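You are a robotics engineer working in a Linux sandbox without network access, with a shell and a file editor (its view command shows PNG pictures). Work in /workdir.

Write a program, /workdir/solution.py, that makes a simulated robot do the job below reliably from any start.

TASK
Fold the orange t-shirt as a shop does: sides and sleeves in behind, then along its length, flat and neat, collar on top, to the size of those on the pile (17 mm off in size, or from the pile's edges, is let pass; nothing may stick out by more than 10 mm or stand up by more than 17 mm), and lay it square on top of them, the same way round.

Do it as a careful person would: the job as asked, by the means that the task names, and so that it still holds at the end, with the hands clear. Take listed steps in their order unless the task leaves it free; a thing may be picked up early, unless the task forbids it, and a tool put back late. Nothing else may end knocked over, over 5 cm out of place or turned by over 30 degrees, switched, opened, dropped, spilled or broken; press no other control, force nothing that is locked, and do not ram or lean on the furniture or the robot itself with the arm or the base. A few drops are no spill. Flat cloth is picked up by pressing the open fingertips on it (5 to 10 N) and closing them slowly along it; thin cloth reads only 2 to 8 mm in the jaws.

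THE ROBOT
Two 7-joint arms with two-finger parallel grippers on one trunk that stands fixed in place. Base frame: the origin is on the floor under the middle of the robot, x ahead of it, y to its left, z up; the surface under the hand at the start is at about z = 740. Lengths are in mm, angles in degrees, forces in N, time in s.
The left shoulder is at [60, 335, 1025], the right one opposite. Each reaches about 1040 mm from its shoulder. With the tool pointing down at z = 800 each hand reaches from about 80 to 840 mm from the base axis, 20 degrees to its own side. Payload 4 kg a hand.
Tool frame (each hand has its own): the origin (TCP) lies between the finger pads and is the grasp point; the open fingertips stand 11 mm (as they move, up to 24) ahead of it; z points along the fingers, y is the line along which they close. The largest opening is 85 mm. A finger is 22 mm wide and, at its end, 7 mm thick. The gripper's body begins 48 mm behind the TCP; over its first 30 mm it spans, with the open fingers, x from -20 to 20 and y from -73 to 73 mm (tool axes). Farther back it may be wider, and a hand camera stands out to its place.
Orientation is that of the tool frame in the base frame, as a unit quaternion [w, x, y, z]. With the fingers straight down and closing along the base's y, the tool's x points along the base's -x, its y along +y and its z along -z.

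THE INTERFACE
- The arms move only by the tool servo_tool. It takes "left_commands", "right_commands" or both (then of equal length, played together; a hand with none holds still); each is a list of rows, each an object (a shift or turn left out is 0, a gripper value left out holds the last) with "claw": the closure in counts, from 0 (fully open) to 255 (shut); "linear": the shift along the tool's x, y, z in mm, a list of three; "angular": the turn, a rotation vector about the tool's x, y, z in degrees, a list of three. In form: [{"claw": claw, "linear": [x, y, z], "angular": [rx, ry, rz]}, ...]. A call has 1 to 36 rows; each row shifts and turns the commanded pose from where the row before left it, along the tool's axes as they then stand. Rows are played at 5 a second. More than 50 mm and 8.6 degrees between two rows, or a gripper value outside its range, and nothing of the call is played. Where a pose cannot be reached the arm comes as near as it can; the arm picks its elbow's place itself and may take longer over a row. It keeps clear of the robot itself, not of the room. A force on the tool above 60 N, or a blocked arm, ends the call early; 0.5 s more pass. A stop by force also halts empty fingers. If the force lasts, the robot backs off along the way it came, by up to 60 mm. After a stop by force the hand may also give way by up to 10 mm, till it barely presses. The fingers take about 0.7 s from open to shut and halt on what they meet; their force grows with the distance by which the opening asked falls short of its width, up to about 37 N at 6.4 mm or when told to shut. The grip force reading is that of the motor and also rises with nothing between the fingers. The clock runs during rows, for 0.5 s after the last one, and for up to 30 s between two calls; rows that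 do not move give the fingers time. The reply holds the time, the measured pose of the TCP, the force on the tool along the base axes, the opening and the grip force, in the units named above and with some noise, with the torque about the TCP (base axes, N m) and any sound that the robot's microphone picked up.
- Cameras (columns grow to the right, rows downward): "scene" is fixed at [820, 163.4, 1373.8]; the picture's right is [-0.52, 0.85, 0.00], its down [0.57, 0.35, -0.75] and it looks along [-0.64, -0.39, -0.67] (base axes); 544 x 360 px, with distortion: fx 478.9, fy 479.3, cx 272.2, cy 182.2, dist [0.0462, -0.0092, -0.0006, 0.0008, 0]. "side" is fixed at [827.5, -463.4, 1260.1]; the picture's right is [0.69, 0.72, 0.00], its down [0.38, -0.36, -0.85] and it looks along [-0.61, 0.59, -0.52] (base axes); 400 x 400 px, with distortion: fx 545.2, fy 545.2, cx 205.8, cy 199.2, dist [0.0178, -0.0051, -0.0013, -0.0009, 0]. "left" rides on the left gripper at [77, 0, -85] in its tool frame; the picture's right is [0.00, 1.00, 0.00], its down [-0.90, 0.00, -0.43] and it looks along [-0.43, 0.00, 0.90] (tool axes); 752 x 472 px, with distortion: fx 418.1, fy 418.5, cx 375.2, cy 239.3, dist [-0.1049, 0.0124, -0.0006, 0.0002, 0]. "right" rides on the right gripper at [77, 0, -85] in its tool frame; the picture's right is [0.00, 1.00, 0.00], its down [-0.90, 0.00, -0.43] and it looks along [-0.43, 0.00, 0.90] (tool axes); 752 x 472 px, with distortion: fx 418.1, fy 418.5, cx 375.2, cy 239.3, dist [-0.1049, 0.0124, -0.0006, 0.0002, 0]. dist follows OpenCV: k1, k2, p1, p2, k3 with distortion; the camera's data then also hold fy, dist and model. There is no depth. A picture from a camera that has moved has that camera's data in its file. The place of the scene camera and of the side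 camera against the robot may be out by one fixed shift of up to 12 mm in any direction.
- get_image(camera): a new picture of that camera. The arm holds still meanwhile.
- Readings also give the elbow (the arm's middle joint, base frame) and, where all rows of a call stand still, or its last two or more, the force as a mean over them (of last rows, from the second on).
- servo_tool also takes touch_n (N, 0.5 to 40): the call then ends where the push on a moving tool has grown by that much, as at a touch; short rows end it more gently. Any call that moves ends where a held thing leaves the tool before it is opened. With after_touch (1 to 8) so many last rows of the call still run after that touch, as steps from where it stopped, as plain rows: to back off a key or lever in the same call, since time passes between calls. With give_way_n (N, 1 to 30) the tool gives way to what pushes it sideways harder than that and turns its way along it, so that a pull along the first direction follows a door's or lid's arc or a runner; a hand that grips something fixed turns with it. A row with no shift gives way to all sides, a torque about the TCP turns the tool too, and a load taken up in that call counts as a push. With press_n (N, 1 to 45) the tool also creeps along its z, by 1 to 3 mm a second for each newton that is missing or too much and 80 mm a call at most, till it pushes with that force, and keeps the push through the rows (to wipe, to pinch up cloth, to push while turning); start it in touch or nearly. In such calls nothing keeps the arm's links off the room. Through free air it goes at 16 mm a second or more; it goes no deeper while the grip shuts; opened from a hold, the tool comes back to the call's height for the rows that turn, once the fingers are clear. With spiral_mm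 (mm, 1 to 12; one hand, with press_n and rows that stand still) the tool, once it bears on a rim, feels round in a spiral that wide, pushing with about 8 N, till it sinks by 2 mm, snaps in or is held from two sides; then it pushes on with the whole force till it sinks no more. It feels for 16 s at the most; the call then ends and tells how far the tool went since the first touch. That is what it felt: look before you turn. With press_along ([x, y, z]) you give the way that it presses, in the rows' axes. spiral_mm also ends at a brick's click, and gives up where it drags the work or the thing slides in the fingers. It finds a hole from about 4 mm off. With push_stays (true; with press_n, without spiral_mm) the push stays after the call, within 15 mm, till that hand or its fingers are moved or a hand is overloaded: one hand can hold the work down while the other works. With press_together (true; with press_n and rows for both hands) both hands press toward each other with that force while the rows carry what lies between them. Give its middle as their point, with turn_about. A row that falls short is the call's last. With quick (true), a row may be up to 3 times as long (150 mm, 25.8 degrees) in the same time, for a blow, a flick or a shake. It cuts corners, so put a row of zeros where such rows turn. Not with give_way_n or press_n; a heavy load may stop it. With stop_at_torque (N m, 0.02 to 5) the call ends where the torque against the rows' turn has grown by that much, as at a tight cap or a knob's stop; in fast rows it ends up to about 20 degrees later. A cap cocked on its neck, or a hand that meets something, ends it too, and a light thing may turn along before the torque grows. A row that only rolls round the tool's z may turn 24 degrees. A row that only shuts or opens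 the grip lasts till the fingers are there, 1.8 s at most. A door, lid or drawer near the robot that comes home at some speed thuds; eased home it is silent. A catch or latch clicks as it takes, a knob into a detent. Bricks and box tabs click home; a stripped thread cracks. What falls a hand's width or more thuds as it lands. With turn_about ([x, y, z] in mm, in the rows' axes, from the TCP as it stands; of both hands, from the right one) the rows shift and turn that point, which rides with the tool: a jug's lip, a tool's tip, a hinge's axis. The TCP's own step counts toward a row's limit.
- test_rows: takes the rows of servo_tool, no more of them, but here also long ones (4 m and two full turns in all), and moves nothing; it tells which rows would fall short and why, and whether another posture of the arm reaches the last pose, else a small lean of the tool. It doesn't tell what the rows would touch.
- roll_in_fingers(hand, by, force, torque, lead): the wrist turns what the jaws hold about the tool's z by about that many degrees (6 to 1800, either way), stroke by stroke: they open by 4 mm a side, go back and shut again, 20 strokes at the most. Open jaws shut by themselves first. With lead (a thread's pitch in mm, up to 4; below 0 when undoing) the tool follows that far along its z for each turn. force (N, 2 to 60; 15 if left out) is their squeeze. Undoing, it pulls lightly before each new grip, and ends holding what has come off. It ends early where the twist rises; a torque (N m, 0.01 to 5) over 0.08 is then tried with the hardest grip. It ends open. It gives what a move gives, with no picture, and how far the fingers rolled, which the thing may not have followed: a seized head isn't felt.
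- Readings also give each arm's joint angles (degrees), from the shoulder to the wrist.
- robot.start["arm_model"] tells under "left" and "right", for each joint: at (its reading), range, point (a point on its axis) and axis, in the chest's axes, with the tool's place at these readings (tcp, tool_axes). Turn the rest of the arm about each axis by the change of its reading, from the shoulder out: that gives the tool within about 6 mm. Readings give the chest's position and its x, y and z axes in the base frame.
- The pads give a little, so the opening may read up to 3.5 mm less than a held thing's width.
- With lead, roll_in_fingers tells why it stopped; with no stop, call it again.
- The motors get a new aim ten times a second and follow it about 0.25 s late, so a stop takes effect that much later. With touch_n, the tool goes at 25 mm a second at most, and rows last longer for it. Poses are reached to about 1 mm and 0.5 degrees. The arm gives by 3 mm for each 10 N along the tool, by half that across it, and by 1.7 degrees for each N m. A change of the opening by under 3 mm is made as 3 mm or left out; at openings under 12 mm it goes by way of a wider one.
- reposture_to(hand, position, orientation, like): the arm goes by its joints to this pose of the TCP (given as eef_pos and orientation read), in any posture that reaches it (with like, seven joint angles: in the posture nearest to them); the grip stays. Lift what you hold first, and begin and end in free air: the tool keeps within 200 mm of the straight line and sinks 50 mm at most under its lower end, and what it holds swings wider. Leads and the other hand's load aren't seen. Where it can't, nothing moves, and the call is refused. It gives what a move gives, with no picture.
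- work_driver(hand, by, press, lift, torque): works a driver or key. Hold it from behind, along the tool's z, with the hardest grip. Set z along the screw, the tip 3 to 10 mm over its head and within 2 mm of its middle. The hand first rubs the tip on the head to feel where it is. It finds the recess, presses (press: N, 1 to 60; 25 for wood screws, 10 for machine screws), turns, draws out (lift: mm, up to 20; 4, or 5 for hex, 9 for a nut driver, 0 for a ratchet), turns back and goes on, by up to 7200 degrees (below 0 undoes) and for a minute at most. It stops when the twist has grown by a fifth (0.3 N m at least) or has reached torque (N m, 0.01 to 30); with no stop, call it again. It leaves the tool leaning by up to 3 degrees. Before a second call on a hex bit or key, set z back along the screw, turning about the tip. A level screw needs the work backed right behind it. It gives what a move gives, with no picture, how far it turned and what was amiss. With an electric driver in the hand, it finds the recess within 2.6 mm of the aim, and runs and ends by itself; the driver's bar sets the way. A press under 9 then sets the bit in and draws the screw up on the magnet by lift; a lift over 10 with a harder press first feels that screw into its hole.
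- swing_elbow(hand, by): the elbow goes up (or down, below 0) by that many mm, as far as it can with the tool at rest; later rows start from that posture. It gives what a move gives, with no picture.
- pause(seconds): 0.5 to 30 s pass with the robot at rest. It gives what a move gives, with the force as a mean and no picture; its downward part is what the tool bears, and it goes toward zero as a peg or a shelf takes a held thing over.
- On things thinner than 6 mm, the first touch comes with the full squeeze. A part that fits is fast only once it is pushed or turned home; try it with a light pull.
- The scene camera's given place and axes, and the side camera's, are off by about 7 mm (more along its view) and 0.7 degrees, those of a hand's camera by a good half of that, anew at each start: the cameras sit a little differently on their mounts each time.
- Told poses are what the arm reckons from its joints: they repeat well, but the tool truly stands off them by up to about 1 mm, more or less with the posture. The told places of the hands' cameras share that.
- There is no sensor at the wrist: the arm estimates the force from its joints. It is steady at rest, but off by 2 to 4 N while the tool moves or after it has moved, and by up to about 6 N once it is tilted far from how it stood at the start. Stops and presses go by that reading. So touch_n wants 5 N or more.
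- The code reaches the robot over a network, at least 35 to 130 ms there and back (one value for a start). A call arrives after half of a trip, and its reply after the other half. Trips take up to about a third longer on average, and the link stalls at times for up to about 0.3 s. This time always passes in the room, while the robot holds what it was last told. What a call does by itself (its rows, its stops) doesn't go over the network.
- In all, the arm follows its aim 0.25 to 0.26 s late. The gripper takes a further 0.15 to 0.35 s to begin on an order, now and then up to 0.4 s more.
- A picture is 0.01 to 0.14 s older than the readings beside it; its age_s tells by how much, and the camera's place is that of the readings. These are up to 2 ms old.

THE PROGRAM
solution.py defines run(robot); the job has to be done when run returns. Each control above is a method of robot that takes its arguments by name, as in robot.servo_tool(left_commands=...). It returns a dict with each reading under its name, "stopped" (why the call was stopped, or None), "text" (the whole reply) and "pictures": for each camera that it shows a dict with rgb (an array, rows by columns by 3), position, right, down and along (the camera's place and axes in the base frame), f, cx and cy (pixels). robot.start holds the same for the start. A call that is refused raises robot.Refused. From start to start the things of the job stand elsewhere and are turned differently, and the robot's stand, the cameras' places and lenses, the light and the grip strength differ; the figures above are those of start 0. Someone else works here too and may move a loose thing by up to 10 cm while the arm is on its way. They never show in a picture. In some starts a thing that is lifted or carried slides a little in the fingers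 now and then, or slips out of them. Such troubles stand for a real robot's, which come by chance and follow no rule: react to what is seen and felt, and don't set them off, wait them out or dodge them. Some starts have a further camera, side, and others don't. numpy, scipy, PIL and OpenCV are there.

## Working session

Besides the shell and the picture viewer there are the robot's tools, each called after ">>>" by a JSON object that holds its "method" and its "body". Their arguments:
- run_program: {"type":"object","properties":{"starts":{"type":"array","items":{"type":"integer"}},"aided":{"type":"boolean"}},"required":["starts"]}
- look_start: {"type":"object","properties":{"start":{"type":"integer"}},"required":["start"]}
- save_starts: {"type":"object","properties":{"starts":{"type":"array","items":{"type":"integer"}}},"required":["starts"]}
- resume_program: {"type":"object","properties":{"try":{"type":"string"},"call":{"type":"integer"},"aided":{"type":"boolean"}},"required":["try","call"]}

Start 0 reads:
t: 0.0
left_eef_pos: [441.2, 127.4, 1053.0]
left_orientation: [0.0, 0.001, 1.0, 0.0]
left_force: [0.0, 0.0, 0.0]
left_torque: [0.0, 0.0, 0.0]
left_width: 85.2
left_grasp_force: 0.0
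left_joint angles: [3.7, 20.7, -34.8, 83.8, 11.8, 79.3, 141.1]
left_elbow: [205.0, 327.0, 1419.9]
right_eef_pos: [500.0, -293.9, 985.8]
right_orientation: [0.0, 0.0, 1.0, 0.0]
right_force: [0.0, 0.0, 0.0]
right_torque: [0.0, 0.0, 0.0]
right_width: 85.2
right_grasp_force: 0.0
right_joint angles: [-31.6, 32.3, -57.8, 90.3, 28.1, 73.2, 149.5]
right_elbow: [243.2, -452.1, 1382.9]
chest position: [-0.2, -0.0, 1024.7]
chest axes: [[1.0, 0.0, 0.0], [0.0, 1.0, 0.0], [0.0, 0.0, 1.0]]
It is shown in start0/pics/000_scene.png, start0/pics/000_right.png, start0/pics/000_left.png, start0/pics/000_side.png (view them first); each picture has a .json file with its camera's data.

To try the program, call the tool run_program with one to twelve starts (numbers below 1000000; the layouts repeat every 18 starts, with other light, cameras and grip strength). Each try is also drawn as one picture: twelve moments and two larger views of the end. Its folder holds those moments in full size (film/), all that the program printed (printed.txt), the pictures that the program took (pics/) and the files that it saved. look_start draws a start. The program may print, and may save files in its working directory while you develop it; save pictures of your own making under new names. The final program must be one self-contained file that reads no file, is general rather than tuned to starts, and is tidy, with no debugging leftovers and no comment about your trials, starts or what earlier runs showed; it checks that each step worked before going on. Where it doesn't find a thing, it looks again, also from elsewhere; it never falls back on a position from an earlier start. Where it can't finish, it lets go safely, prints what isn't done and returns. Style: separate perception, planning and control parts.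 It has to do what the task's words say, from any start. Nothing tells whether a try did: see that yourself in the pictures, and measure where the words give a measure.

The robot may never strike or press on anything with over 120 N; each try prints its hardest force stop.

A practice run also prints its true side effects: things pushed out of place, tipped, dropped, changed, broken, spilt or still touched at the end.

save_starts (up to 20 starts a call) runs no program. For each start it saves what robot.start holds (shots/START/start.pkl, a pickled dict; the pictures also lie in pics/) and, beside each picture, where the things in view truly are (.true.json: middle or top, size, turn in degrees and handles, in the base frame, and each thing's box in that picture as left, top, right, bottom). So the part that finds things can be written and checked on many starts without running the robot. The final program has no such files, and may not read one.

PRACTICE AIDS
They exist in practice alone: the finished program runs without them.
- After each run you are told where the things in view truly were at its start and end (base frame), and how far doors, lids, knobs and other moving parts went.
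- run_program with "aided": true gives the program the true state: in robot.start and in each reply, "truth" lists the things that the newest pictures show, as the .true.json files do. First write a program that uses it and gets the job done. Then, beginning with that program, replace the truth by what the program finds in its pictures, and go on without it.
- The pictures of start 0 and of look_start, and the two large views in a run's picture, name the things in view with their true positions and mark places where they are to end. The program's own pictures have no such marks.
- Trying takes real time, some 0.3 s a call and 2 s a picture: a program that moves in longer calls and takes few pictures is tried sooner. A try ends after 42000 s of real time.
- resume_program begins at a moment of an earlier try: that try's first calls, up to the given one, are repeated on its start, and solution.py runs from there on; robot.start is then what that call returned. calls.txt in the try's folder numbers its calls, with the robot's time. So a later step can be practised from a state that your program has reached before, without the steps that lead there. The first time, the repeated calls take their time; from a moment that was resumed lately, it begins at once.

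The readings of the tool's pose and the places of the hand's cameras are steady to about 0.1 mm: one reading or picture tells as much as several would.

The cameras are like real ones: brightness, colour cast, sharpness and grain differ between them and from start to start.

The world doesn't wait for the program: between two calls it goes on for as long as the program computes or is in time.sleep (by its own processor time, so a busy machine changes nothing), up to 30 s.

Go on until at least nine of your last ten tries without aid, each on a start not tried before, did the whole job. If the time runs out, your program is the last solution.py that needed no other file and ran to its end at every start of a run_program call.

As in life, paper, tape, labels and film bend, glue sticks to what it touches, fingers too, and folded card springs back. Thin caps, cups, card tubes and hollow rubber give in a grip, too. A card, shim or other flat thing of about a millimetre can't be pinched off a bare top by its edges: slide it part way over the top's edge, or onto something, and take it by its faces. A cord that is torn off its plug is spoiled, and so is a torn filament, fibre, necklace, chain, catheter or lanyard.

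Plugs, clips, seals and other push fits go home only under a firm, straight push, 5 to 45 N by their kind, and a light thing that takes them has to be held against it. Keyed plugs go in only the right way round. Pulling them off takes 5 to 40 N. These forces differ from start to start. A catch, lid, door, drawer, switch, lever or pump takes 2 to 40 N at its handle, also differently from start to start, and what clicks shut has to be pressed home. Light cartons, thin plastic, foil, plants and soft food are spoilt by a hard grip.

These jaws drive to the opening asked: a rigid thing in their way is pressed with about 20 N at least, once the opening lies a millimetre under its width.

```bash
cd /workdir; ls -laR . | head -50; cat start0/pics/*.json; nproc; free -g; python3 -c "import cv2, numpy, scipy; print(cv2.__version__, numpy.__version__, scipy.__version__)"
```

```text
.:
total 16
drwxr-xr-x  4 agent agent 4096 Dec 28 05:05 .
drwxr-xr-x 22 root  root  4096 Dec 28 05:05 ..
drwxr-xr-x  2 agent agent 4096 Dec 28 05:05 pics
drwxr-xr-x  3 agent agent 4096 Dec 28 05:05 start0

./pics:
total 8
drwxr-xr-x 2 agent agent 4096 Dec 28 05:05 .
drwxr-xr-x 4 agent agent 4096 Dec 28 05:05 ..

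./start0:
total 12
drwxr-xr-x 3 agent agent 4096 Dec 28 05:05 .
drwxr-xr-x 4 agent agent 4096 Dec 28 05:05 ..
drwxr-xr-x 2 agent agent 4096 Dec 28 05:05 pics

./start0/pics:
total 1452
drwxr-xr-x 2 agent agent   4096 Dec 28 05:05 .
drwxr-xr-x 3 agent agent   4096 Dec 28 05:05 ..
-rw-r--r-- 1 agent agent    274 Jan  1  1970 000_left.json
-rw-r--r-- 1 agent agent 413085 Jan  1  1970 000_left.png
-rw-r--r-- 1 agent agent    275 Jan  1  1970 000_right.json
-rw-r--r-- 1 agent agent 516217 Jan  1  1970 000_right.png
-rw-r--r-- 1 agent agent    273 Jan  1  1970 000_scene.json
-rw-r--r-- 1 agent agent 266337 Jan  1  1970 000_scene.png
-rw-r--r-- 1 agent agent    276 Jan  1  1970 000_side.json
-rw-r--r-- 1 agent agent 256990 Jan  1  1970 000_side.png
{"position": [364.1, 127.9, 1137.3], "right": [0.0024, 1.0, -0.0009], "down": [0.9026, -0.0018, 0.4306], "along": [0.4306, -0.0018, -0.9026], "f": 418.1, "cx": 375.2, "cy": 239.3, "fy": 418.5, "dist": [-0.1049, 0.0124, -0.0006, 0.0002, 0], "model": "radial", "age_s": 0.034}{"position": [422.9, -293.9, 1070.5], "right": [-0.0001, 1.0, -0.0009], "down": [0.9024, 0.0005, 0.4308], "along": [0.4308, -0.0008, -0.9024], "f": 418.1, "cx": 375.2, "cy": 239.3, "fy": 418.5, "dist": [-0.1049, 0.0124, -0.0006, 0.0002, 0], "model": "radial", "age_s": 0.029}{"position": [820.0, 163.4, 1373.8], "right": [-0.52, 0.8542, 0.0], "down": [0.5685, 0.3461, -0.7463], "along": [-0.6375, -0.3881, -0.6656], "f": 478.9, "cx": 272.2, "cy": 182.2, "fy": 479.3, "dist": [0.0462, -0.0092, -0.0006, 0.0008, 0], "model": "radial", "age_s": 0.045}{"position": [827.5, -463.4, 1260.1], "right": [0.6921, 0.7218, 0.0], "down": [0.3789, -0.3633, -0.8511], "along": [-0.6143, 0.5891, -0.5249], "f": 545.2, "cx": 205.8, "cy": 199.2, "fy": 545.2, "dist": [0.0178, -0.0051, -0.0013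, -0.0009, 0], "model": "radial", "age_s": 0.038}2
               total        used        free      shared  buff/cache   available
Mem:               3           0           3           0           0           3
Swap:              0           0           0
4.12.0 2.3.5 1.16.1
```

View /workdir/start0/pics/000_scene.png

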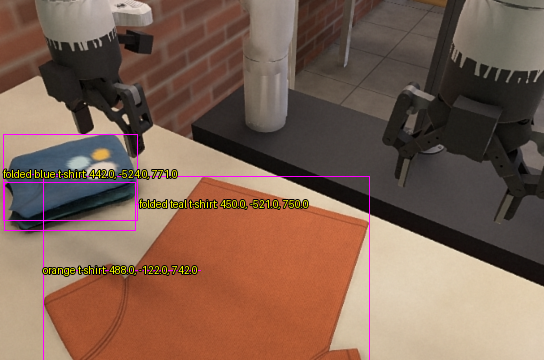

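View /workdir/start0/pics/000_right.png

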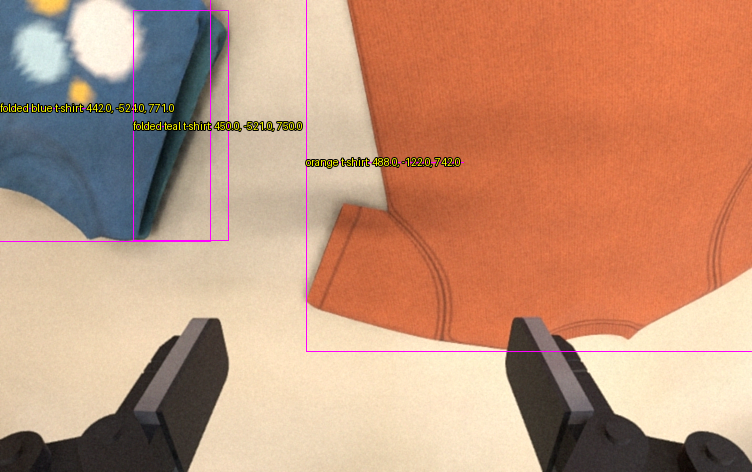

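View /workdir/start0/pics/000_left.png

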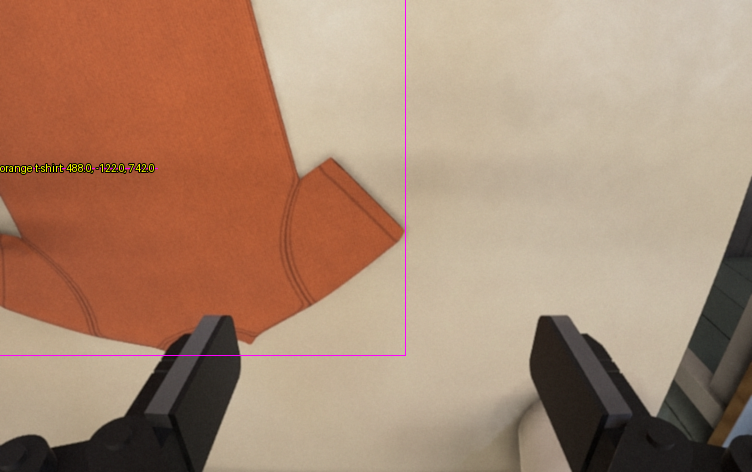

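View /workdir/start0/pics/000_side.png

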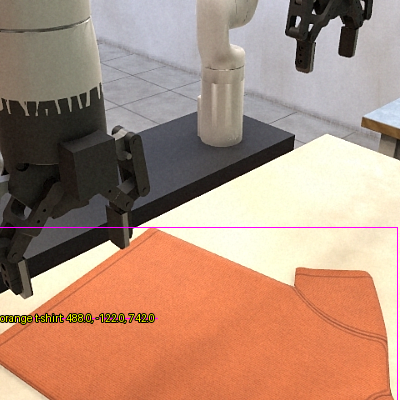

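>>> {"method": "save_starts", "body": {"starts": [0,1,2,3,4,5,6,7,8,9,10,11,12,13,14,15,16,17]}}

```text
shots/0: start.pkl, pics/000_scene.true.json, pics/000_right.true.json, pics/000_left.true.json, pics/000_side.true.json
shots/1: start.pkl, pics/000_scene.true.json, pics/000_right.true.json, pics/000_left.true.json, pics/000_side.true.json
shots/2: start.pkl, pics/000_scene.true.json, pics/000_right.true.json, pics/000_left.true.json, pics/000_side.true.json
shots/3: start.pkl, pics/000_scene.true.json, pics/000_right.true.json, pics/000_left.true.json, pics/000_side.true.json
shots/4: start.pkl, pics/000_scene.true.json, pics/000_right.true.json, pics/000_left.true.json, pics/000_side.true.json
shots/5: start.pkl, pics/000_scene.true.json, pics/000_right.true.json, pics/000_left.true.json, pics/000_side.true.json
shots/6: start.pkl, pics/000_scene.true.json, pics/000_right.true.json, pics/000_left.true.json, pics/000_side.true.json
shots/7: start.pkl, pics/000_scene.true.json, pics/000_right.true.json, pics/000_left.true.json, pics/000_side.true.json
shots/8: start.pkl, pics/000_scene.true.json, pics/000_right.true.json, pics/000_left.true.json, pics/000_side.true.json
shots/9: start.pkl, pics/000_scene.true.json, pics/000_right.true.json, pics/000_left.true.json, pics/000_side.true.json
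shots/10: start.pkl, pics/000_scene.true.json, pics/000_right.true.json, pics/000_left.true.json, pics/000_side.true.json
shots/11: start.pkl, pics/000_scene.true.json, pics/000_right.true.json, pics/000_left.true.json, pics/000_side.true.json
shots/12: start.pkl, pics/000_scene.true.json, pics/000_right.true.json, pics/000_left.true.json, pics/000_side.true.json
shots/13: start.pkl, pics/000_scene.true.json, pics/000_right.true.json, pics/000_left.true.json, pics/000_side.true.json
shots/14: start.pkl, pics/000_scene.true.json, pics/000_right.true.json, pics/000_left.true.json, pics/000_side.true.json
shots/15: start.pkl, pics/000_scene.true.json, pics/000_right.true.json, pics/000_left.true.json, pics/000_side.true.json
shots/16: start.pkl, pics/000_scene.true.json, pics/000_right.true.json, pics/000_left.true.json, pics/000_side.true.json
shots/17: start.pkl, pics/000_scene.true.json, pics/000_right.true.json, pics/000_left.true.json, pics/000_side.true.json
```

```bash
cd /workdir; ls shots/0 shots/0/pics; cat shots/0/pics/000_scene.true.json; python3 -c "
import pickle, numpy as np
s=pickle.load(open('shots/0/start.pkl','rb'))
for k,v in s.items():
    if k=='pictures':
        for c,p in v.items(): print(c,{a:(b if a!='rgb' else b.shape) for a,b in p.items()})
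    else: print(k,':',v)
"
for i in $(seq 0 17); do echo $i; python3 - <<E
import json,glob,pickle
d={}
for f in glob.glob('shots/$i/pics/*.true.json'):
    j=json.load(open(f))
    for t in (j if isinstance(j,list) else j.get('things',[])):
        t.pop('box',None)
        d[t['name']]=t
for t in d.values(): print('  ',t)
s=pickle.load(open('shots/$i/start.pkl','rb'))
print('  ',s['left_eef_pos'],s['right_eef_pos'],list(s['pictures']),s['chest position'] if 'chest position' in s else '')
E
done
```

```text
shots/0:
pics
start.pkl

shots/0/pics:
000_left.json
000_left.png
000_left.true.json
000_right.json
000_right.png
000_right.true.json
000_scene.json
000_scene.png
000_scene.true.json
000_side.json
000_side.png
000_side.true.json
{"time_s": 0.0, "things": [{"name": "orange t-shirt", "centre": [488.0, -122.0, 742.0], "corners": [[229.0, -2.0, 742.0], [292.0, -329.0, 742.0], [648.0, -348.0, 743.0], [553.0, 148.0, 743.0]], "top_z": 749.0, "own_corners": [[292.0, -329.0, 742.0], [229.0, -2.0, 742.0], [553.0, 148.0, 743.0], [648.0, -348.0, 743.0]], "lies_open": 1.0, "neck": [687.0, -83.0, 742.0], "box": [43, 176, 369, 366]}, {"name": "folded blue t-shirt", "centre": [442.0, -524.0, 771.0], "size": [189.0, 229.0, 21.0], "yaw": -120.0, "tilt": 0, "foot_top_z": [761.0, 782.0], "box": [3, 134, 137, 220]}, {"name": "folded teal t-shirt", "centre": [450.0, -521.0, 750.0], "size": [189.0, 229.0, 21.0], "yaw": -123.0, "tilt": 0, "foot_top_z": [738.0, 762.0], "box": [4, 182, 135, 230]}]}stopped : None
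text : t: 0.0
left_eef_pos: [441.2, 127.4, 1053.0]
left_orientation: [0.0, 0.001, 1.0, 0.0]
left_force: [0.0, 0.0, 0.0]
left_torque: [0.0, 0.0, 0.0]
left_width: 85.2
left_grasp_force: 0.0
left_joint angles: [3.7, 20.7, -34.8, 83.8, 11.8, 79.3, 141.1]
left_elbow: [205.0, 327.0, 1419.9]
right_eef_pos: [500.0, -293.9, 985.8]
right_orientation: [0.0, 0.0, 1.0, 0.0]
right_force: [0.0, 0.0, 0.0]
right_torque: [0.0, 0.0, 0.0]
right_width: 85.2
right_grasp_force: 0.0
right_joint angles: [-31.6, 32.3, -57.8, 90.3, 28.1, 73.2, 149.5]
right_elbow: [243.2, -452.1, 1382.9]
chest position: [-0.2, -0.0, 1024.7]
chest axes: [[1.0, 0.0, 0.0], [0.0, 1.0, 0.0], [0.0, 0.0, 1.0]]
t : 0.0
left_eef_pos : [441.2, 127.4, 1053.0]
left_orientation : [0.0, 0.001, 1.0, 0.0]
left_force : [0.0, 0.0, 0.0]
left_torque : [0.0, 0.0, 0.0]
left_width : 85.2
left_grasp_force : 0.0
left_joint angles : [3.7, 20.7, -34.8, 83.8, 11.8, 79.3, 141.1]
left_elbow : [205.0, 327.0, 1419.9]
right_eef_pos : [500.0, -293.9, 985.8]
right_orientation : [0.0, 0.0, 1.0, 0.0]
right_force : [0.0, 0.0, 0.0]
right_torque : [0.0, 0.0, 0.0]
right_width : 85.2
right_grasp_force : 0.0
right_joint angles : [-31.6, 32.3, -57.8, 90.3, 28.1, 73.2, 149.5]
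right_elbow : [243.2, -452.1, 1382.9]
chest position : [-0.2, -0.0, 1024.7]
chest axes : [[1.0, 0.0, 0.0], [0.0, 1.0, 0.0], [0.0, 0.0, 1.0]]
scene {'position': array([ 820. ,  163.4, 1373.8]), 'right': array([-0.52  ,  0.8542,  0.    ]), 'down': array([ 0.5685,  0.3461, -0.7463]), 'along': array([-0.6375, -0.3881, -0.6656]), 'f': 478.9, 'cx': 272.2, 'cy': 182.2, 'fy': 479.3, 'dist': array([ 0.0462, -0.0092, -0.0006,  0.0008,  0.    ]), 'model': 'radial', 'age_s': 0.045, 'rgb': (360, 544, 3)}
right {'position': array([ 422.9, -293.9, 1070.5]), 'right': array([-1.e-04,  1.e+00, -9.e-04]), 'down': array([9.024e-01, 5.000e-04, 4.308e-01]), 'along': array([ 4.308e-01, -8.000e-04, -9.024e-01]), 'f': 418.1, 'cx': 375.2, 'cy': 239.3, 'fy': 418.5, 'dist': array([-0.1049,  0.0124, -0.0006,  0.0002,  0.    ]), 'model': 'radial', 'age_s': 0.029, 'rgb': (472, 752, 3)}
left {'position': array([ 364.1,  127.9, 1137.3]), 'right': array([ 2.4e-03,  1.0e+00, -9.0e-04]), 'down': array([ 0.9026, -0.0018,  0.4306]), 'along': array([ 0.4306, -0.0018, -0.9026]), 'f': 418.1, 'cx': 375.2, 'cy': 239.3, 'fy': 418.5, 'dist': array([-0.1049,  0.0124, -0.0006,  0.0002,  0.    ]), 'model': 'radial', 'age_s': 0.034, 'rgb': (472, 752, 3)}
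side {'position': array([ 827.5, -463.4, 1260.1]), 'right': array([0.6921, 0.7218, 0.    ]), 'down': array([ 0.3789, -0.3633, -0.8511]), 'along': array([-0.6143,  0.5891, -0.5249]), 'f': 545.2, 'cx': 205.8, 'cy': 199.2, 'fy': 545.2, 'dist': array([ 0.0178, -0.0051, -0.0013, -0.0009,  0.    ]), 'model': 'radial', 'age_s': 0.038, 'rgb': (400, 400, 3)}
arm_model : {'left': {'at': [3.7, 20.68, -34.84, 83.78, 11.85, 79.26, 141.13], 'range': [[-175.0, 175.0], [-126.0, 126.0], [-175.0, 175.0], [2.0, 145.0], [-175.0, 175.0], [-117.0, 117.0], [-175.0, 175.0]], 'point': [[60.0, 330.0, -128.4], [60.3, 335.4, 0.0], [134.9, 336.9, 196.8], [205.3, 327.1, 394.9], [360.7, 193.2, 357.3], [441.4, 127.6, 337.5], [441.2, 127.5, 170.1]], 'axis': [[0.0, 0.0, -1.0], [0.0645, 0.9979, 0.0], [0.3524, -0.0228, 0.9356], [0.5863, 0.7846, -0.2017], [0.7633, -0.6184, -0.1868], [0.6295, 0.777, 0.0], [-0.0004, 0.0002, -1.0]], 'slides': [False, False, False, False, False, False, False], 'tcp': [441.2, 127.5, 28.0], 'tool_axes': [[-1.0, 0.0025, 0.0004], [0.0025, 1.0, 0.0002], [-0.0004, 0.0002, -1.0]]}, 'right': {'at': [-31.57, 32.28, -57.76, 90.31, 28.15, 73.16, 149.48], 'range': [[-175.0, 175.0], [-126.0, 126.0], [-175.0, 175.0], [2.0, 145.0], [-175.0, 175.0], [-117.0, 117.0], [-175.0, 175.0]], 'point': [[60.0, -330.0, -128.4], [57.2, -334.6, 0.0], [149.6, -398.8, 177.9], [243.2, -452.4, 358.6], [413.0, -345.8, 301.2], [500.3, -294.2, 270.5], [500.2, -294.0, 103.0]], 'axis': [[0.0, 0.0, 1.0], [0.5236, 0.852, 0.0], [-0.455, 0.2797, -0.8454], [-0.3299, 0.8289, 0.4518], [-0.8246, -0.486, 0.2894], [-0.5077, 0.8616, 0.0002], [-0.0002, -0.0004, 1.0]], 'slides': [False, False, False, False, False, False, False], 'tcp': [500.2, -293.9, -39.0], 'tool_axes': [[-1.0, 0.0002, -0.0002], [0.0002, 1.0, 0.0004], [0.0002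, 0.0004, -1.0]]}}
0
   {'name': 'orange t-shirt', 'centre': [488.0, -122.0, 742.0], 'corners': [[229.0, -2.0, 742.0], [292.0, -329.0, 742.0], [648.0, -348.0, 743.0], [553.0, 148.0, 743.0]], 'top_z': 749.0, 'own_corners': [[292.0, -329.0, 742.0], [229.0, -2.0, 742.0], [553.0, 148.0, 743.0], [648.0, -348.0, 743.0]], 'lies_open': 1.0, 'neck': [687.0, -83.0, 742.0]}
   {'name': 'folded blue t-shirt', 'centre': [442.0, -524.0, 771.0], 'size': [189.0, 229.0, 21.0], 'yaw': -120.0, 'tilt': 0, 'foot_top_z': [761.0, 782.0]}
   {'name': 'folded teal t-shirt', 'centre': [450.0, -521.0, 750.0], 'size': [189.0, 229.0, 21.0], 'yaw': -123.0, 'tilt': 0, 'foot_top_z': [738.0, 762.0]}
   [441.2, 127.4, 1053.0] [500.0, -293.9, 985.8] ['scene', 'right', 'left', 'side'] [-0.2, -0.0, 1024.7]
1
   {'name': 'orange t-shirt', 'centre': [452.0, 63.0, 742.0], 'corners': [[212.0, 218.0, 742.0], [229.0, -115.0, 742.0], [580.0, -183.0, 743.0], [554.0, 321.0, 743.0]], 'top_z': 748.0, 'own_corners': [[229.0, -115.0, 742.0], [212.0, 218.0, 742.0], [554.0, 321.0, 743.0], [580.0, -183.0, 743.0]], 'lies_open': 1.0, 'neck': [655.0, 74.0, 742.0]}
   {'name': 'folded blue t-shirt', 'centre': [451.0, -435.0, 771.0], 'size': [189.0, 229.0, 21.0], 'yaw': -117.0, 'tilt': 0, 'foot_top_z': [761.0, 782.0]}
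   {'name': 'folded teal t-shirt', 'centre': [460.0, -431.0, 750.0], 'size': [189.0, 229.0, 21.0], 'yaw': -119.0, 'tilt': 0, 'foot_top_z': [738.0, 762.0]}
   {'name': 'glazed planter', 'centre': [835.0, 490.0, 825.0], 'size': [188.0, 188.0, 170.0], 'yaw': -90.0, 'tilt': 0, 'foot_top_z': [740.0, 910.0]}
   [537.1, 205.1, 987.7] [513.4, -180.7, 1011.1] ['scene', 'right', 'left', 'side'] [-0.1, -0.1, 1024.9]
2
   {'name': 'orange t-shirt', 'centre': [502.0, 16.0, 742.0], 'corners': [[252.0, -121.0, 742.0], [586.0, -248.0, 743.0], [646.0, 253.0, 743.0], [292.0, 209.0, 742.0]], 'top_z': 748.0, 'own_corners': [[252.0, -121.0, 742.0], [292.0, 209.0, 742.0], [646.0, 253.0, 743.0], [586.0, -248.0, 743.0]], 'lies_open': 1.0, 'neck': [703.0, -8.0, 742.0]}
   {'name': 'folded blue t-shirt', 'centre': [385.0, -452.0, 771.0], 'size': [189.0, 229.0, 21.0], 'yaw': -64.0, 'tilt': 0, 'foot_top_z': [761.0, 782.0]}
   {'name': 'folded teal t-shirt', 'centre': [392.0, -446.0, 750.0], 'size': [189.0, 229.0, 21.0], 'yaw': -67.0, 'tilt': 0, 'foot_top_z': [738.0, 762.0]}
   [481.2, 251.9, 1054.8] [515.3, -171.2, 1024.9] ['scene', 'right', 'left', 'side'] [-0.1, -0.0, 1024.8]
3
   {'name': 'orange t-shirt', 'centre': [530.0, 60.0, 742.0], 'corners': [[252.0, 126.0, 742.0], [379.0, -182.0, 742.0], [732.0, -130.0, 743.0], [540.0, 337.0, 743.0]], 'top_z': 748.0, 'own_corners': [[379.0, -182.0, 742.0], [252.0, 126.0, 742.0], [540.0, 337.0, 743.0], [732.0, -130.0, 743.0]], 'lies_open': 1.0, 'neck': [717.0, 137.0, 742.0]}
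   {'name': 'folded blue t-shirt', 'centre': [403.0, -472.0, 771.0], 'size': [189.0, 229.0, 21.0], 'yaw': -95.0, 'tilt': 0, 'foot_top_z': [761.0, 782.0]}
   {'name': 'folded teal t-shirt', 'centre': [413.0, -474.0, 750.0], 'size': [189.0, 229.0, 21.0], 'yaw': -98.0, 'tilt': 0, 'foot_top_z': [738.0, 762.0]}
   [484.5, 245.1, 1031.0] [491.3, -232.7, 1043.4] ['scene', 'right', 'left', 'side'] [-0.2, -0.0, 1024.9]
4
   {'name': 'orange t-shirt', 'centre': [484.0, -41.0, 742.0], 'corners': [[233.0, 95.0, 742.0], [276.0, -236.0, 742.0], [630.0, -277.0, 743.0], [566.0, 224.0, 743.0]], 'top_z': 748.0, 'own_corners': [[276.0, -236.0, 742.0], [233.0, 95.0, 742.0], [566.0, 224.0, 743.0], [630.0, -277.0, 743.0]], 'lies_open': 1.0, 'neck': [685.0, -15.0, 742.0]}
   {'name': 'folded blue t-shirt', 'centre': [408.0, -445.0, 771.0], 'size': [189.0, 229.0, 21.0], 'yaw': -102.0, 'tilt': 0, 'foot_top_z': [761.0, 782.0]}
   {'name': 'folded teal t-shirt', 'centre': [417.0, -446.0, 750.0], 'size': [189.0, 229.0, 21.0], 'yaw': -105.0, 'tilt': 0, 'foot_top_z': [738.0, 762.0]}
   [470.7, 271.3, 1007.7] [495.4, -224.4, 1057.7] ['scene', 'right', 'left', 'side'] [-0.0, -0.0, 1024.8]
5
   {'name': 'orange t-shirt', 'centre': [506.0, 164.0, 742.0], 'corners': [[248.0, 43.0, 742.0], [572.0, -105.0, 743.0], [664.0, 391.0, 742.0], [309.0, 370.0, 742.0]], 'top_z': 750.0, 'own_corners': [[248.0, 43.0, 742.0], [309.0, 370.0, 742.0], [664.0, 391.0, 742.0], [572.0, -105.0, 743.0]], 'lies_open': 1.0, 'neck': [705.0, 127.0, 742.0]}
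   {'name': 'folded blue t-shirt', 'centre': [484.0, -319.0, 771.0], 'size': [189.0, 229.0, 21.0], 'yaw': -89.0, 'tilt': 0, 'foot_top_z': [761.0, 782.0]}
   {'name': 'folded teal t-shirt', 'centre': [494.0, -316.0, 750.0], 'size': [189.0, 229.0, 21.0], 'yaw': -92.0, 'tilt': 0, 'foot_top_z': [738.0, 762.0]}
   [467.1, 277.0, 1039.8] [530.5, -117.1, 1010.7] ['scene', 'right', 'left', 'side'] [-0.2, -0.0, 1024.9]
6
   {'name': 'orange t-shirt', 'centre': [526.0, 97.0, 742.0], 'corners': [[277.0, 236.0, 742.0], [315.0, -95.0, 742.0], [669.0, -141.0, 743.0], [611.0, 361.0, 743.0]], 'top_z': 748.0, 'own_corners': [[315.0, -95.0, 742.0], [277.0, 236.0, 742.0], [611.0, 361.0, 743.0], [669.0, -141.0, 743.0]], 'lies_open': 1.0, 'neck': [728.0, 120.0, 742.0]}
   {'name': 'folded blue t-shirt', 'centre': [435.0, -431.0, 771.0], 'size': [189.0, 229.0, 21.0], 'yaw': -90.0, 'tilt': 0, 'foot_top_z': [761.0, 782.0]}
   {'name': 'folded teal t-shirt', 'centre': [445.0, -428.0, 750.0], 'size': [189.0, 229.0, 21.0], 'yaw': -93.0, 'tilt': 0, 'foot_top_z': [738.0, 762.0]}
   [465.9, 279.5, 1075.1] [516.8, -168.6, 1015.9] ['scene', 'right', 'left', 'side'] [-0.1, 0.1, 1024.6]
7
   {'name': 'orange t-shirt', 'centre': [506.0, 168.0, 742.0], 'corners': [[246.0, 50.0, 742.0], [569.0, -102.0, 743.0], [668.0, 393.0, 743.0], [311.0, 377.0, 742.0]], 'top_z': 748.0, 'own_corners': [[246.0, 50.0, 742.0], [311.0, 377.0, 742.0], [668.0, 393.0, 743.0], [569.0, -102.0, 743.0]], 'lies_open': 1.0, 'neck': [705.0, 128.0, 742.0]}
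   {'name': 'folded blue t-shirt', 'centre': [357.0, -230.0, 771.0], 'size': [189.0, 229.0, 21.0], 'yaw': -95.0, 'tilt': 0, 'foot_top_z': [761.0, 782.0]}
   {'name': 'folded teal t-shirt', 'centre': [367.0, -232.0, 750.0], 'size': [189.0, 229.0, 21.0], 'yaw': -97.0, 'tilt': 0, 'foot_top_z': [738.0, 762.0]}
   {'name': 'glazed planter', 'centre': [835.0, 590.0, 825.0], 'size': [188.0, 188.0, 170.0], 'yaw': -90.0, 'tilt': 0, 'foot_top_z': [740.0, 910.0]}
   [497.5, 381.6, 1011.1] [452.5, -80.3, 1024.4] ['scene', 'right', 'left', 'side'] [0.0, -0.1, 1024.8]
8
   {'name': 'orange t-shirt', 'centre': [515.0, 81.0, 742.0], 'corners': [[287.0, 251.0, 742.0], [281.0, -82.0, 742.0], [625.0, -173.0, 743.0], [634.0, 331.0, 743.0]], 'top_z': 748.0, 'own_corners': [[281.0, -82.0, 742.0], [287.0, 251.0, 742.0], [634.0, 331.0, 743.0], [625.0, -173.0, 743.0]], 'lies_open': 1.0, 'neck': [718.0, 77.0, 742.0]}
   {'name': 'folded blue t-shirt', 'centre': [425.0, -360.0, 771.0], 'size': [189.0, 229.0, 21.0], 'yaw': -91.0, 'tilt': 0, 'foot_top_z': [761.0, 782.0]}
   {'name': 'folded teal t-shirt', 'centre': [435.0, -358.0, 750.0], 'size': [189.0, 229.0, 21.0], 'yaw': -94.0, 'tilt': 0, 'foot_top_z': [738.0, 762.0]}
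   [491.5, 230.6, 1039.9] [513.8, -176.7, 1037.5] ['scene', 'right', 'left', 'side'] [-0.1, 0.1, 1024.8]
9
   {'name': 'orange t-shirt', 'centre': [509.0, 61.0, 742.0], 'corners': [[242.0, 161.0, 742.0], [329.0, -160.0, 742.0], [686.0, -153.0, 743.0], [553.0, 334.0, 743.0]], 'top_z': 751.0, 'own_corners': [[329.0, -160.0, 742.0], [242.0, 161.0, 742.0], [553.0, 334.0, 743.0], [686.0, -153.0, 743.0]], 'lies_open': 1.0, 'neck': [705.0, 114.0, 742.0]}
   {'name': 'folded blue t-shirt', 'centre': [493.0, -341.0, 771.0], 'size': [189.0, 229.0, 21.0], 'yaw': -94.0, 'tilt': 0, 'foot_top_z': [761.0, 782.0]}
   {'name': 'folded teal t-shirt', 'centre': [503.0, -341.0, 750.0], 'size': [189.0, 229.0, 21.0], 'yaw': -96.0, 'tilt': 0, 'foot_top_z': [738.0, 762.0]}
   [484.4, 246.4, 1044.4] [450.2, -93.5, 1035.6] ['scene', 'right', 'left', 'side'] [-0.1, -0.1, 1024.9]
10
   {'name': 'orange t-shirt', 'centre': [548.0, 72.0, 742.0], 'corners': [[310.0, 230.0, 742.0], [323.0, -103.0, 742.0], [673.0, -176.0, 743.0], [653.0, 329.0, 743.0]], 'top_z': 748.0, 'own_corners': [[323.0, -103.0, 742.0], [310.0, 230.0, 742.0], [653.0, 329.0, 743.0], [673.0, -176.0, 743.0]], 'lies_open': 1.0, 'neck': [751.0, 80.0, 742.0]}
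   {'name': 'folded blue t-shirt', 'centre': [570.0, -417.0, 771.0], 'size': [189.0, 229.0, 21.0], 'yaw': -61.0, 'tilt': 0, 'foot_top_z': [761.0, 782.0]}
   {'name': 'folded teal t-shirt', 'centre': [576.0, -412.0, 750.0], 'size': [189.0, 229.0, 21.0], 'yaw': -64.0, 'tilt': 0, 'foot_top_z': [738.0, 762.0]}
   [495.4, 223.6, 986.7] [508.6, -191.7, 984.3] ['scene', 'right', 'left', 'side'] [-0.1, -0.2, 1024.7]
11
   {'name': 'orange t-shirt', 'centre': [528.0, 53.0, 742.0], 'corners': [[296.0, 219.0, 742.0], [297.0, -114.0, 742.0], [644.0, -199.0, 743.0], [641.0, 306.0, 743.0]], 'top_z': 749.0, 'own_corners': [[297.0, -114.0, 742.0], [296.0, 219.0, 742.0], [641.0, 306.0, 743.0], [644.0, -199.0, 743.0]], 'lies_open': 1.0, 'neck': [731.0, 54.0, 742.0]}
   {'name': 'folded blue t-shirt', 'centre': [503.0, -468.0, 771.0], 'size': [189.0, 229.0, 21.0], 'yaw': -96.0, 'tilt': 0, 'foot_top_z': [761.0, 782.0]}
   {'name': 'folded teal t-shirt', 'centre': [513.0, -470.0, 750.0], 'size': [189.0, 229.0, 21.0], 'yaw': -99.0, 'tilt': 0, 'foot_top_z': [738.0, 762.0]}
   [434.0, 151.0, 1059.5] [490.5, -233.5, 1006.2] ['scene', 'right', 'left', 'side'] [-0.0, 0.0, 1024.8]
12
   {'name': 'orange t-shirt', 'centre': [501.0, 66.0, 742.0], 'corners': [[254.0, -77.0, 742.0], [590.0, -197.0, 743.0], [641.0, 305.0, 743.0], [287.0, 254.0, 742.0]], 'top_z': 748.0, 'own_corners': [[254.0, -77.0, 742.0], [287.0, 254.0, 742.0], [641.0, 305.0, 743.0], [590.0, -197.0, 743.0]], 'lies_open': 1.0, 'neck': [703.0, 45.0, 742.0]}
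   {'name': 'folded blue t-shirt', 'centre': [410.0, -430.0, 771.0], 'size': [189.0, 229.0, 21.0], 'yaw': -117.0, 'tilt': 0, 'foot_top_z': [761.0, 782.0]}
   {'name': 'folded teal t-shirt', 'centre': [419.0, -426.0, 750.0], 'size': [189.0, 229.0, 21.0], 'yaw': -120.0, 'tilt': 0, 'foot_top_z': [738.0, 762.0]}
   [512.1, 181.7, 1011.9] [441.9, -128.0, 1058.1] ['scene', 'right', 'left', 'side'] [-0.0, -0.0, 1024.7]
13
   {'name': 'orange t-shirt', 'centre': [527.0, 83.0, 742.0], 'corners': [[272.0, -44.0, 742.0], [600.0, -184.0, 743.0], [680.0, 314.0, 743.0], [325.0, 284.0, 742.0]], 'top_z': 748.0, 'own_corners': [[272.0, -44.0, 742.0], [325.0, 284.0, 742.0], [680.0, 314.0, 743.0], [600.0, -184.0, 743.0]], 'lies_open': 1.0, 'neck': [727.0, 51.0, 742.0]}
   {'name': 'folded blue t-shirt', 'centre': [537.0, -482.0, 771.0], 'size': [189.0, 229.0, 21.0], 'yaw': -61.0, 'tilt': 0, 'foot_top_z': [761.0, 782.0]}
   {'name': 'folded teal t-shirt', 'centre': [543.0, -477.0, 750.0], 'size': [189.0, 229.0, 21.0], 'yaw': -64.0, 'tilt': 0, 'foot_top_z': [738.0, 762.0]}
   [511.8, 182.3, 985.2] [514.6, -172.4, 1040.1] ['scene', 'right', 'left', 'side'] [0.1, 0.2, 1024.9]
14
   {'name': 'orange t-shirt', 'centre': [515.0, 131.0, 742.0], 'corners': [[254.0, 245.0, 742.0], [323.0, -81.0, 742.0], [680.0, -92.0, 743.0], [575.0, 401.0, 743.0]], 'top_z': 748.0, 'own_corners': [[323.0, -81.0, 742.0], [254.0, 245.0, 742.0], [575.0, 401.0, 743.0], [680.0, -92.0, 743.0]], 'lies_open': 1.0, 'neck': [713.0, 173.0, 742.0]}
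   {'name': 'folded blue t-shirt', 'centre': [414.0, -329.0, 771.0], 'size': [189.0, 229.0, 21.0], 'yaw': -93.0, 'tilt': 0, 'foot_top_z': [761.0, 782.0]}
   {'name': 'folded teal t-shirt', 'centre': [424.0, -329.0, 750.0], 'size': [189.0, 229.0, 21.0], 'yaw': -96.0, 'tilt': 0, 'foot_top_z': [738.0, 762.0]}
   {'name': 'glazed planter', 'centre': [835.0, 590.0, 825.0], 'size': [188.0, 188.0, 170.0], 'yaw': -90.0, 'tilt': 0, 'foot_top_z': [740.0, 910.0]}
   [532.0, 429.3, 998.4] [531.1, -115.9, 976.3] ['scene', 'right', 'left', 'side'] [0.1, -0.0, 1024.8]
15
   {'name': 'orange t-shirt', 'centre': [518.0, -46.0, 742.0], 'corners': [[272.0, 97.0, 742.0], [304.0, -234.0, 742.0], [657.0, -286.0, 743.0], [608.0, 216.0, 743.0]], 'top_z': 748.0, 'own_corners': [[304.0, -234.0, 742.0], [272.0, 97.0, 742.0], [608.0, 216.0, 743.0], [657.0, -286.0, 743.0]], 'lies_open': 1.0, 'neck': [720.0, -27.0, 742.0]}
   {'name': 'folded blue t-shirt', 'centre': [465.0, -445.0, 771.0], 'size': [189.0, 229.0, 21.0], 'yaw': -65.0, 'tilt': 0, 'foot_top_z': [761.0, 782.0]}
   {'name': 'folded teal t-shirt', 'centre': [472.0, -439.0, 750.0], 'size': [189.0, 229.0, 21.0], 'yaw': -67.0, 'tilt': 0, 'foot_top_z': [738.0, 762.0]}
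   [440.7, 131.2, 1044.3] [486.3, -242.7, 1034.0] ['scene', 'right', 'left', 'side'] [0.1, -0.0, 1024.7]
16
   {'name': 'orange t-shirt', 'centre': [545.0, 121.0, 742.0], 'corners': [[304.0, 274.0, 742.0], [324.0, -58.0, 742.0], [675.0, -123.0, 743.0], [642.0, 379.0, 743.0]], 'top_z': 751.0, 'own_corners': [[324.0, -58.0, 742.0], [304.0, 274.0, 742.0], [642.0, 379.0, 743.0], [675.0, -123.0, 743.0]], 'lies_open': 1.0, 'neck': [747.0, 134.0, 742.0]}
   {'name': 'folded blue t-shirt', 'centre': [545.0, -359.0, 771.0], 'size': [189.0, 229.0, 21.0], 'yaw': -112.0, 'tilt': 0, 'foot_top_z': [761.0, 782.0]}
   [469.4, 273.0, 1047.4] [374.2, -36.6, 1025.6] ['scene', 'right', 'left', 'side'] [-0.1, -0.0, 1024.7]
17
   {'name': 'orange t-shirt', 'centre': [536.0, 105.0, 742.0], 'corners': [[286.0, 243.0, 742.0], [326.0, -88.0, 742.0], [680.0, -132.0, 743.0], [620.0, 369.0, 743.0]], 'top_z': 748.0, 'own_corners': [[326.0, -88.0, 742.0], [286.0, 243.0, 742.0], [620.0, 369.0, 743.0], [680.0, -132.0, 743.0]], 'lies_open': 1.0, 'neck': [737.0, 129.0, 742.0]}
   {'name': 'folded blue t-shirt', 'centre': [437.0, -347.0, 771.0], 'size': [189.0, 229.0, 21.0], 'yaw': -110.0, 'tilt': 0, 'foot_top_z': [761.0, 782.0]}
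   {'name': 'folded teal t-shirt', 'centre': [446.0, -344.0, 750.0], 'size': [189.0, 229.0, 21.0], 'yaw': -113.0, 'tilt': 0, 'foot_top_z': [738.0, 762.0]}
   [479.1, 257.1, 1006.9] [531.1, -115.1, 995.3] ['scene', 'right', 'left', 'side'] [-0.2, 0.1, 1024.7]
```

```bash
cd /workdir; mkdir -p dev view; cat > dev/mont.py <<'E'
import sys, cv2, numpy as np
def mont(files, cols, out, w=None, label=True):
    ims=[]
    for f in files:
        im=cv2.imread(f)
        if im is None: im=np.zeros((100,100,3),np.uint8)
        if w: im=cv2.resize(im,(w,int(im.shape[0]*w/im.shape[1])),interpolation=cv2.INTER_AREA)
        if label: cv2.putText(im,f[-30:],(3,14),0,0.45,(0,255,255),1)
        ims.append(im)
    H=max(i.shape[0] for i in ims);W=max(i.shape[1] for i in ims)
    rows=(len(ims)+cols-1)//cols
    M=np.zeros((rows*H,cols*W,3),np.uint8)
    for k,i in enumerate(ims):
        r,c=divmod(k,cols);M[r*H:r*H+i.shape[0],c*W:c*W+i.shape[1]]=i
    cv2.imwrite(out,M)
if __name__=='__main__':
    mont(sys.argv[4:],int(sys.argv[2]),sys.argv[1],int(sys.argv[3]) or None)
E
python3 dev/mont.py view/scenes.png 4 460 $(for i in $(seq 0 17); do echo shots/$i/pics/000_scene.png; done)
python3 dev/mont.py view/rights.png 4 460 $(for i in $(seq 0 17); do echo shots/$i/pics/000_right.png; done)
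```

```text
(no output)
```

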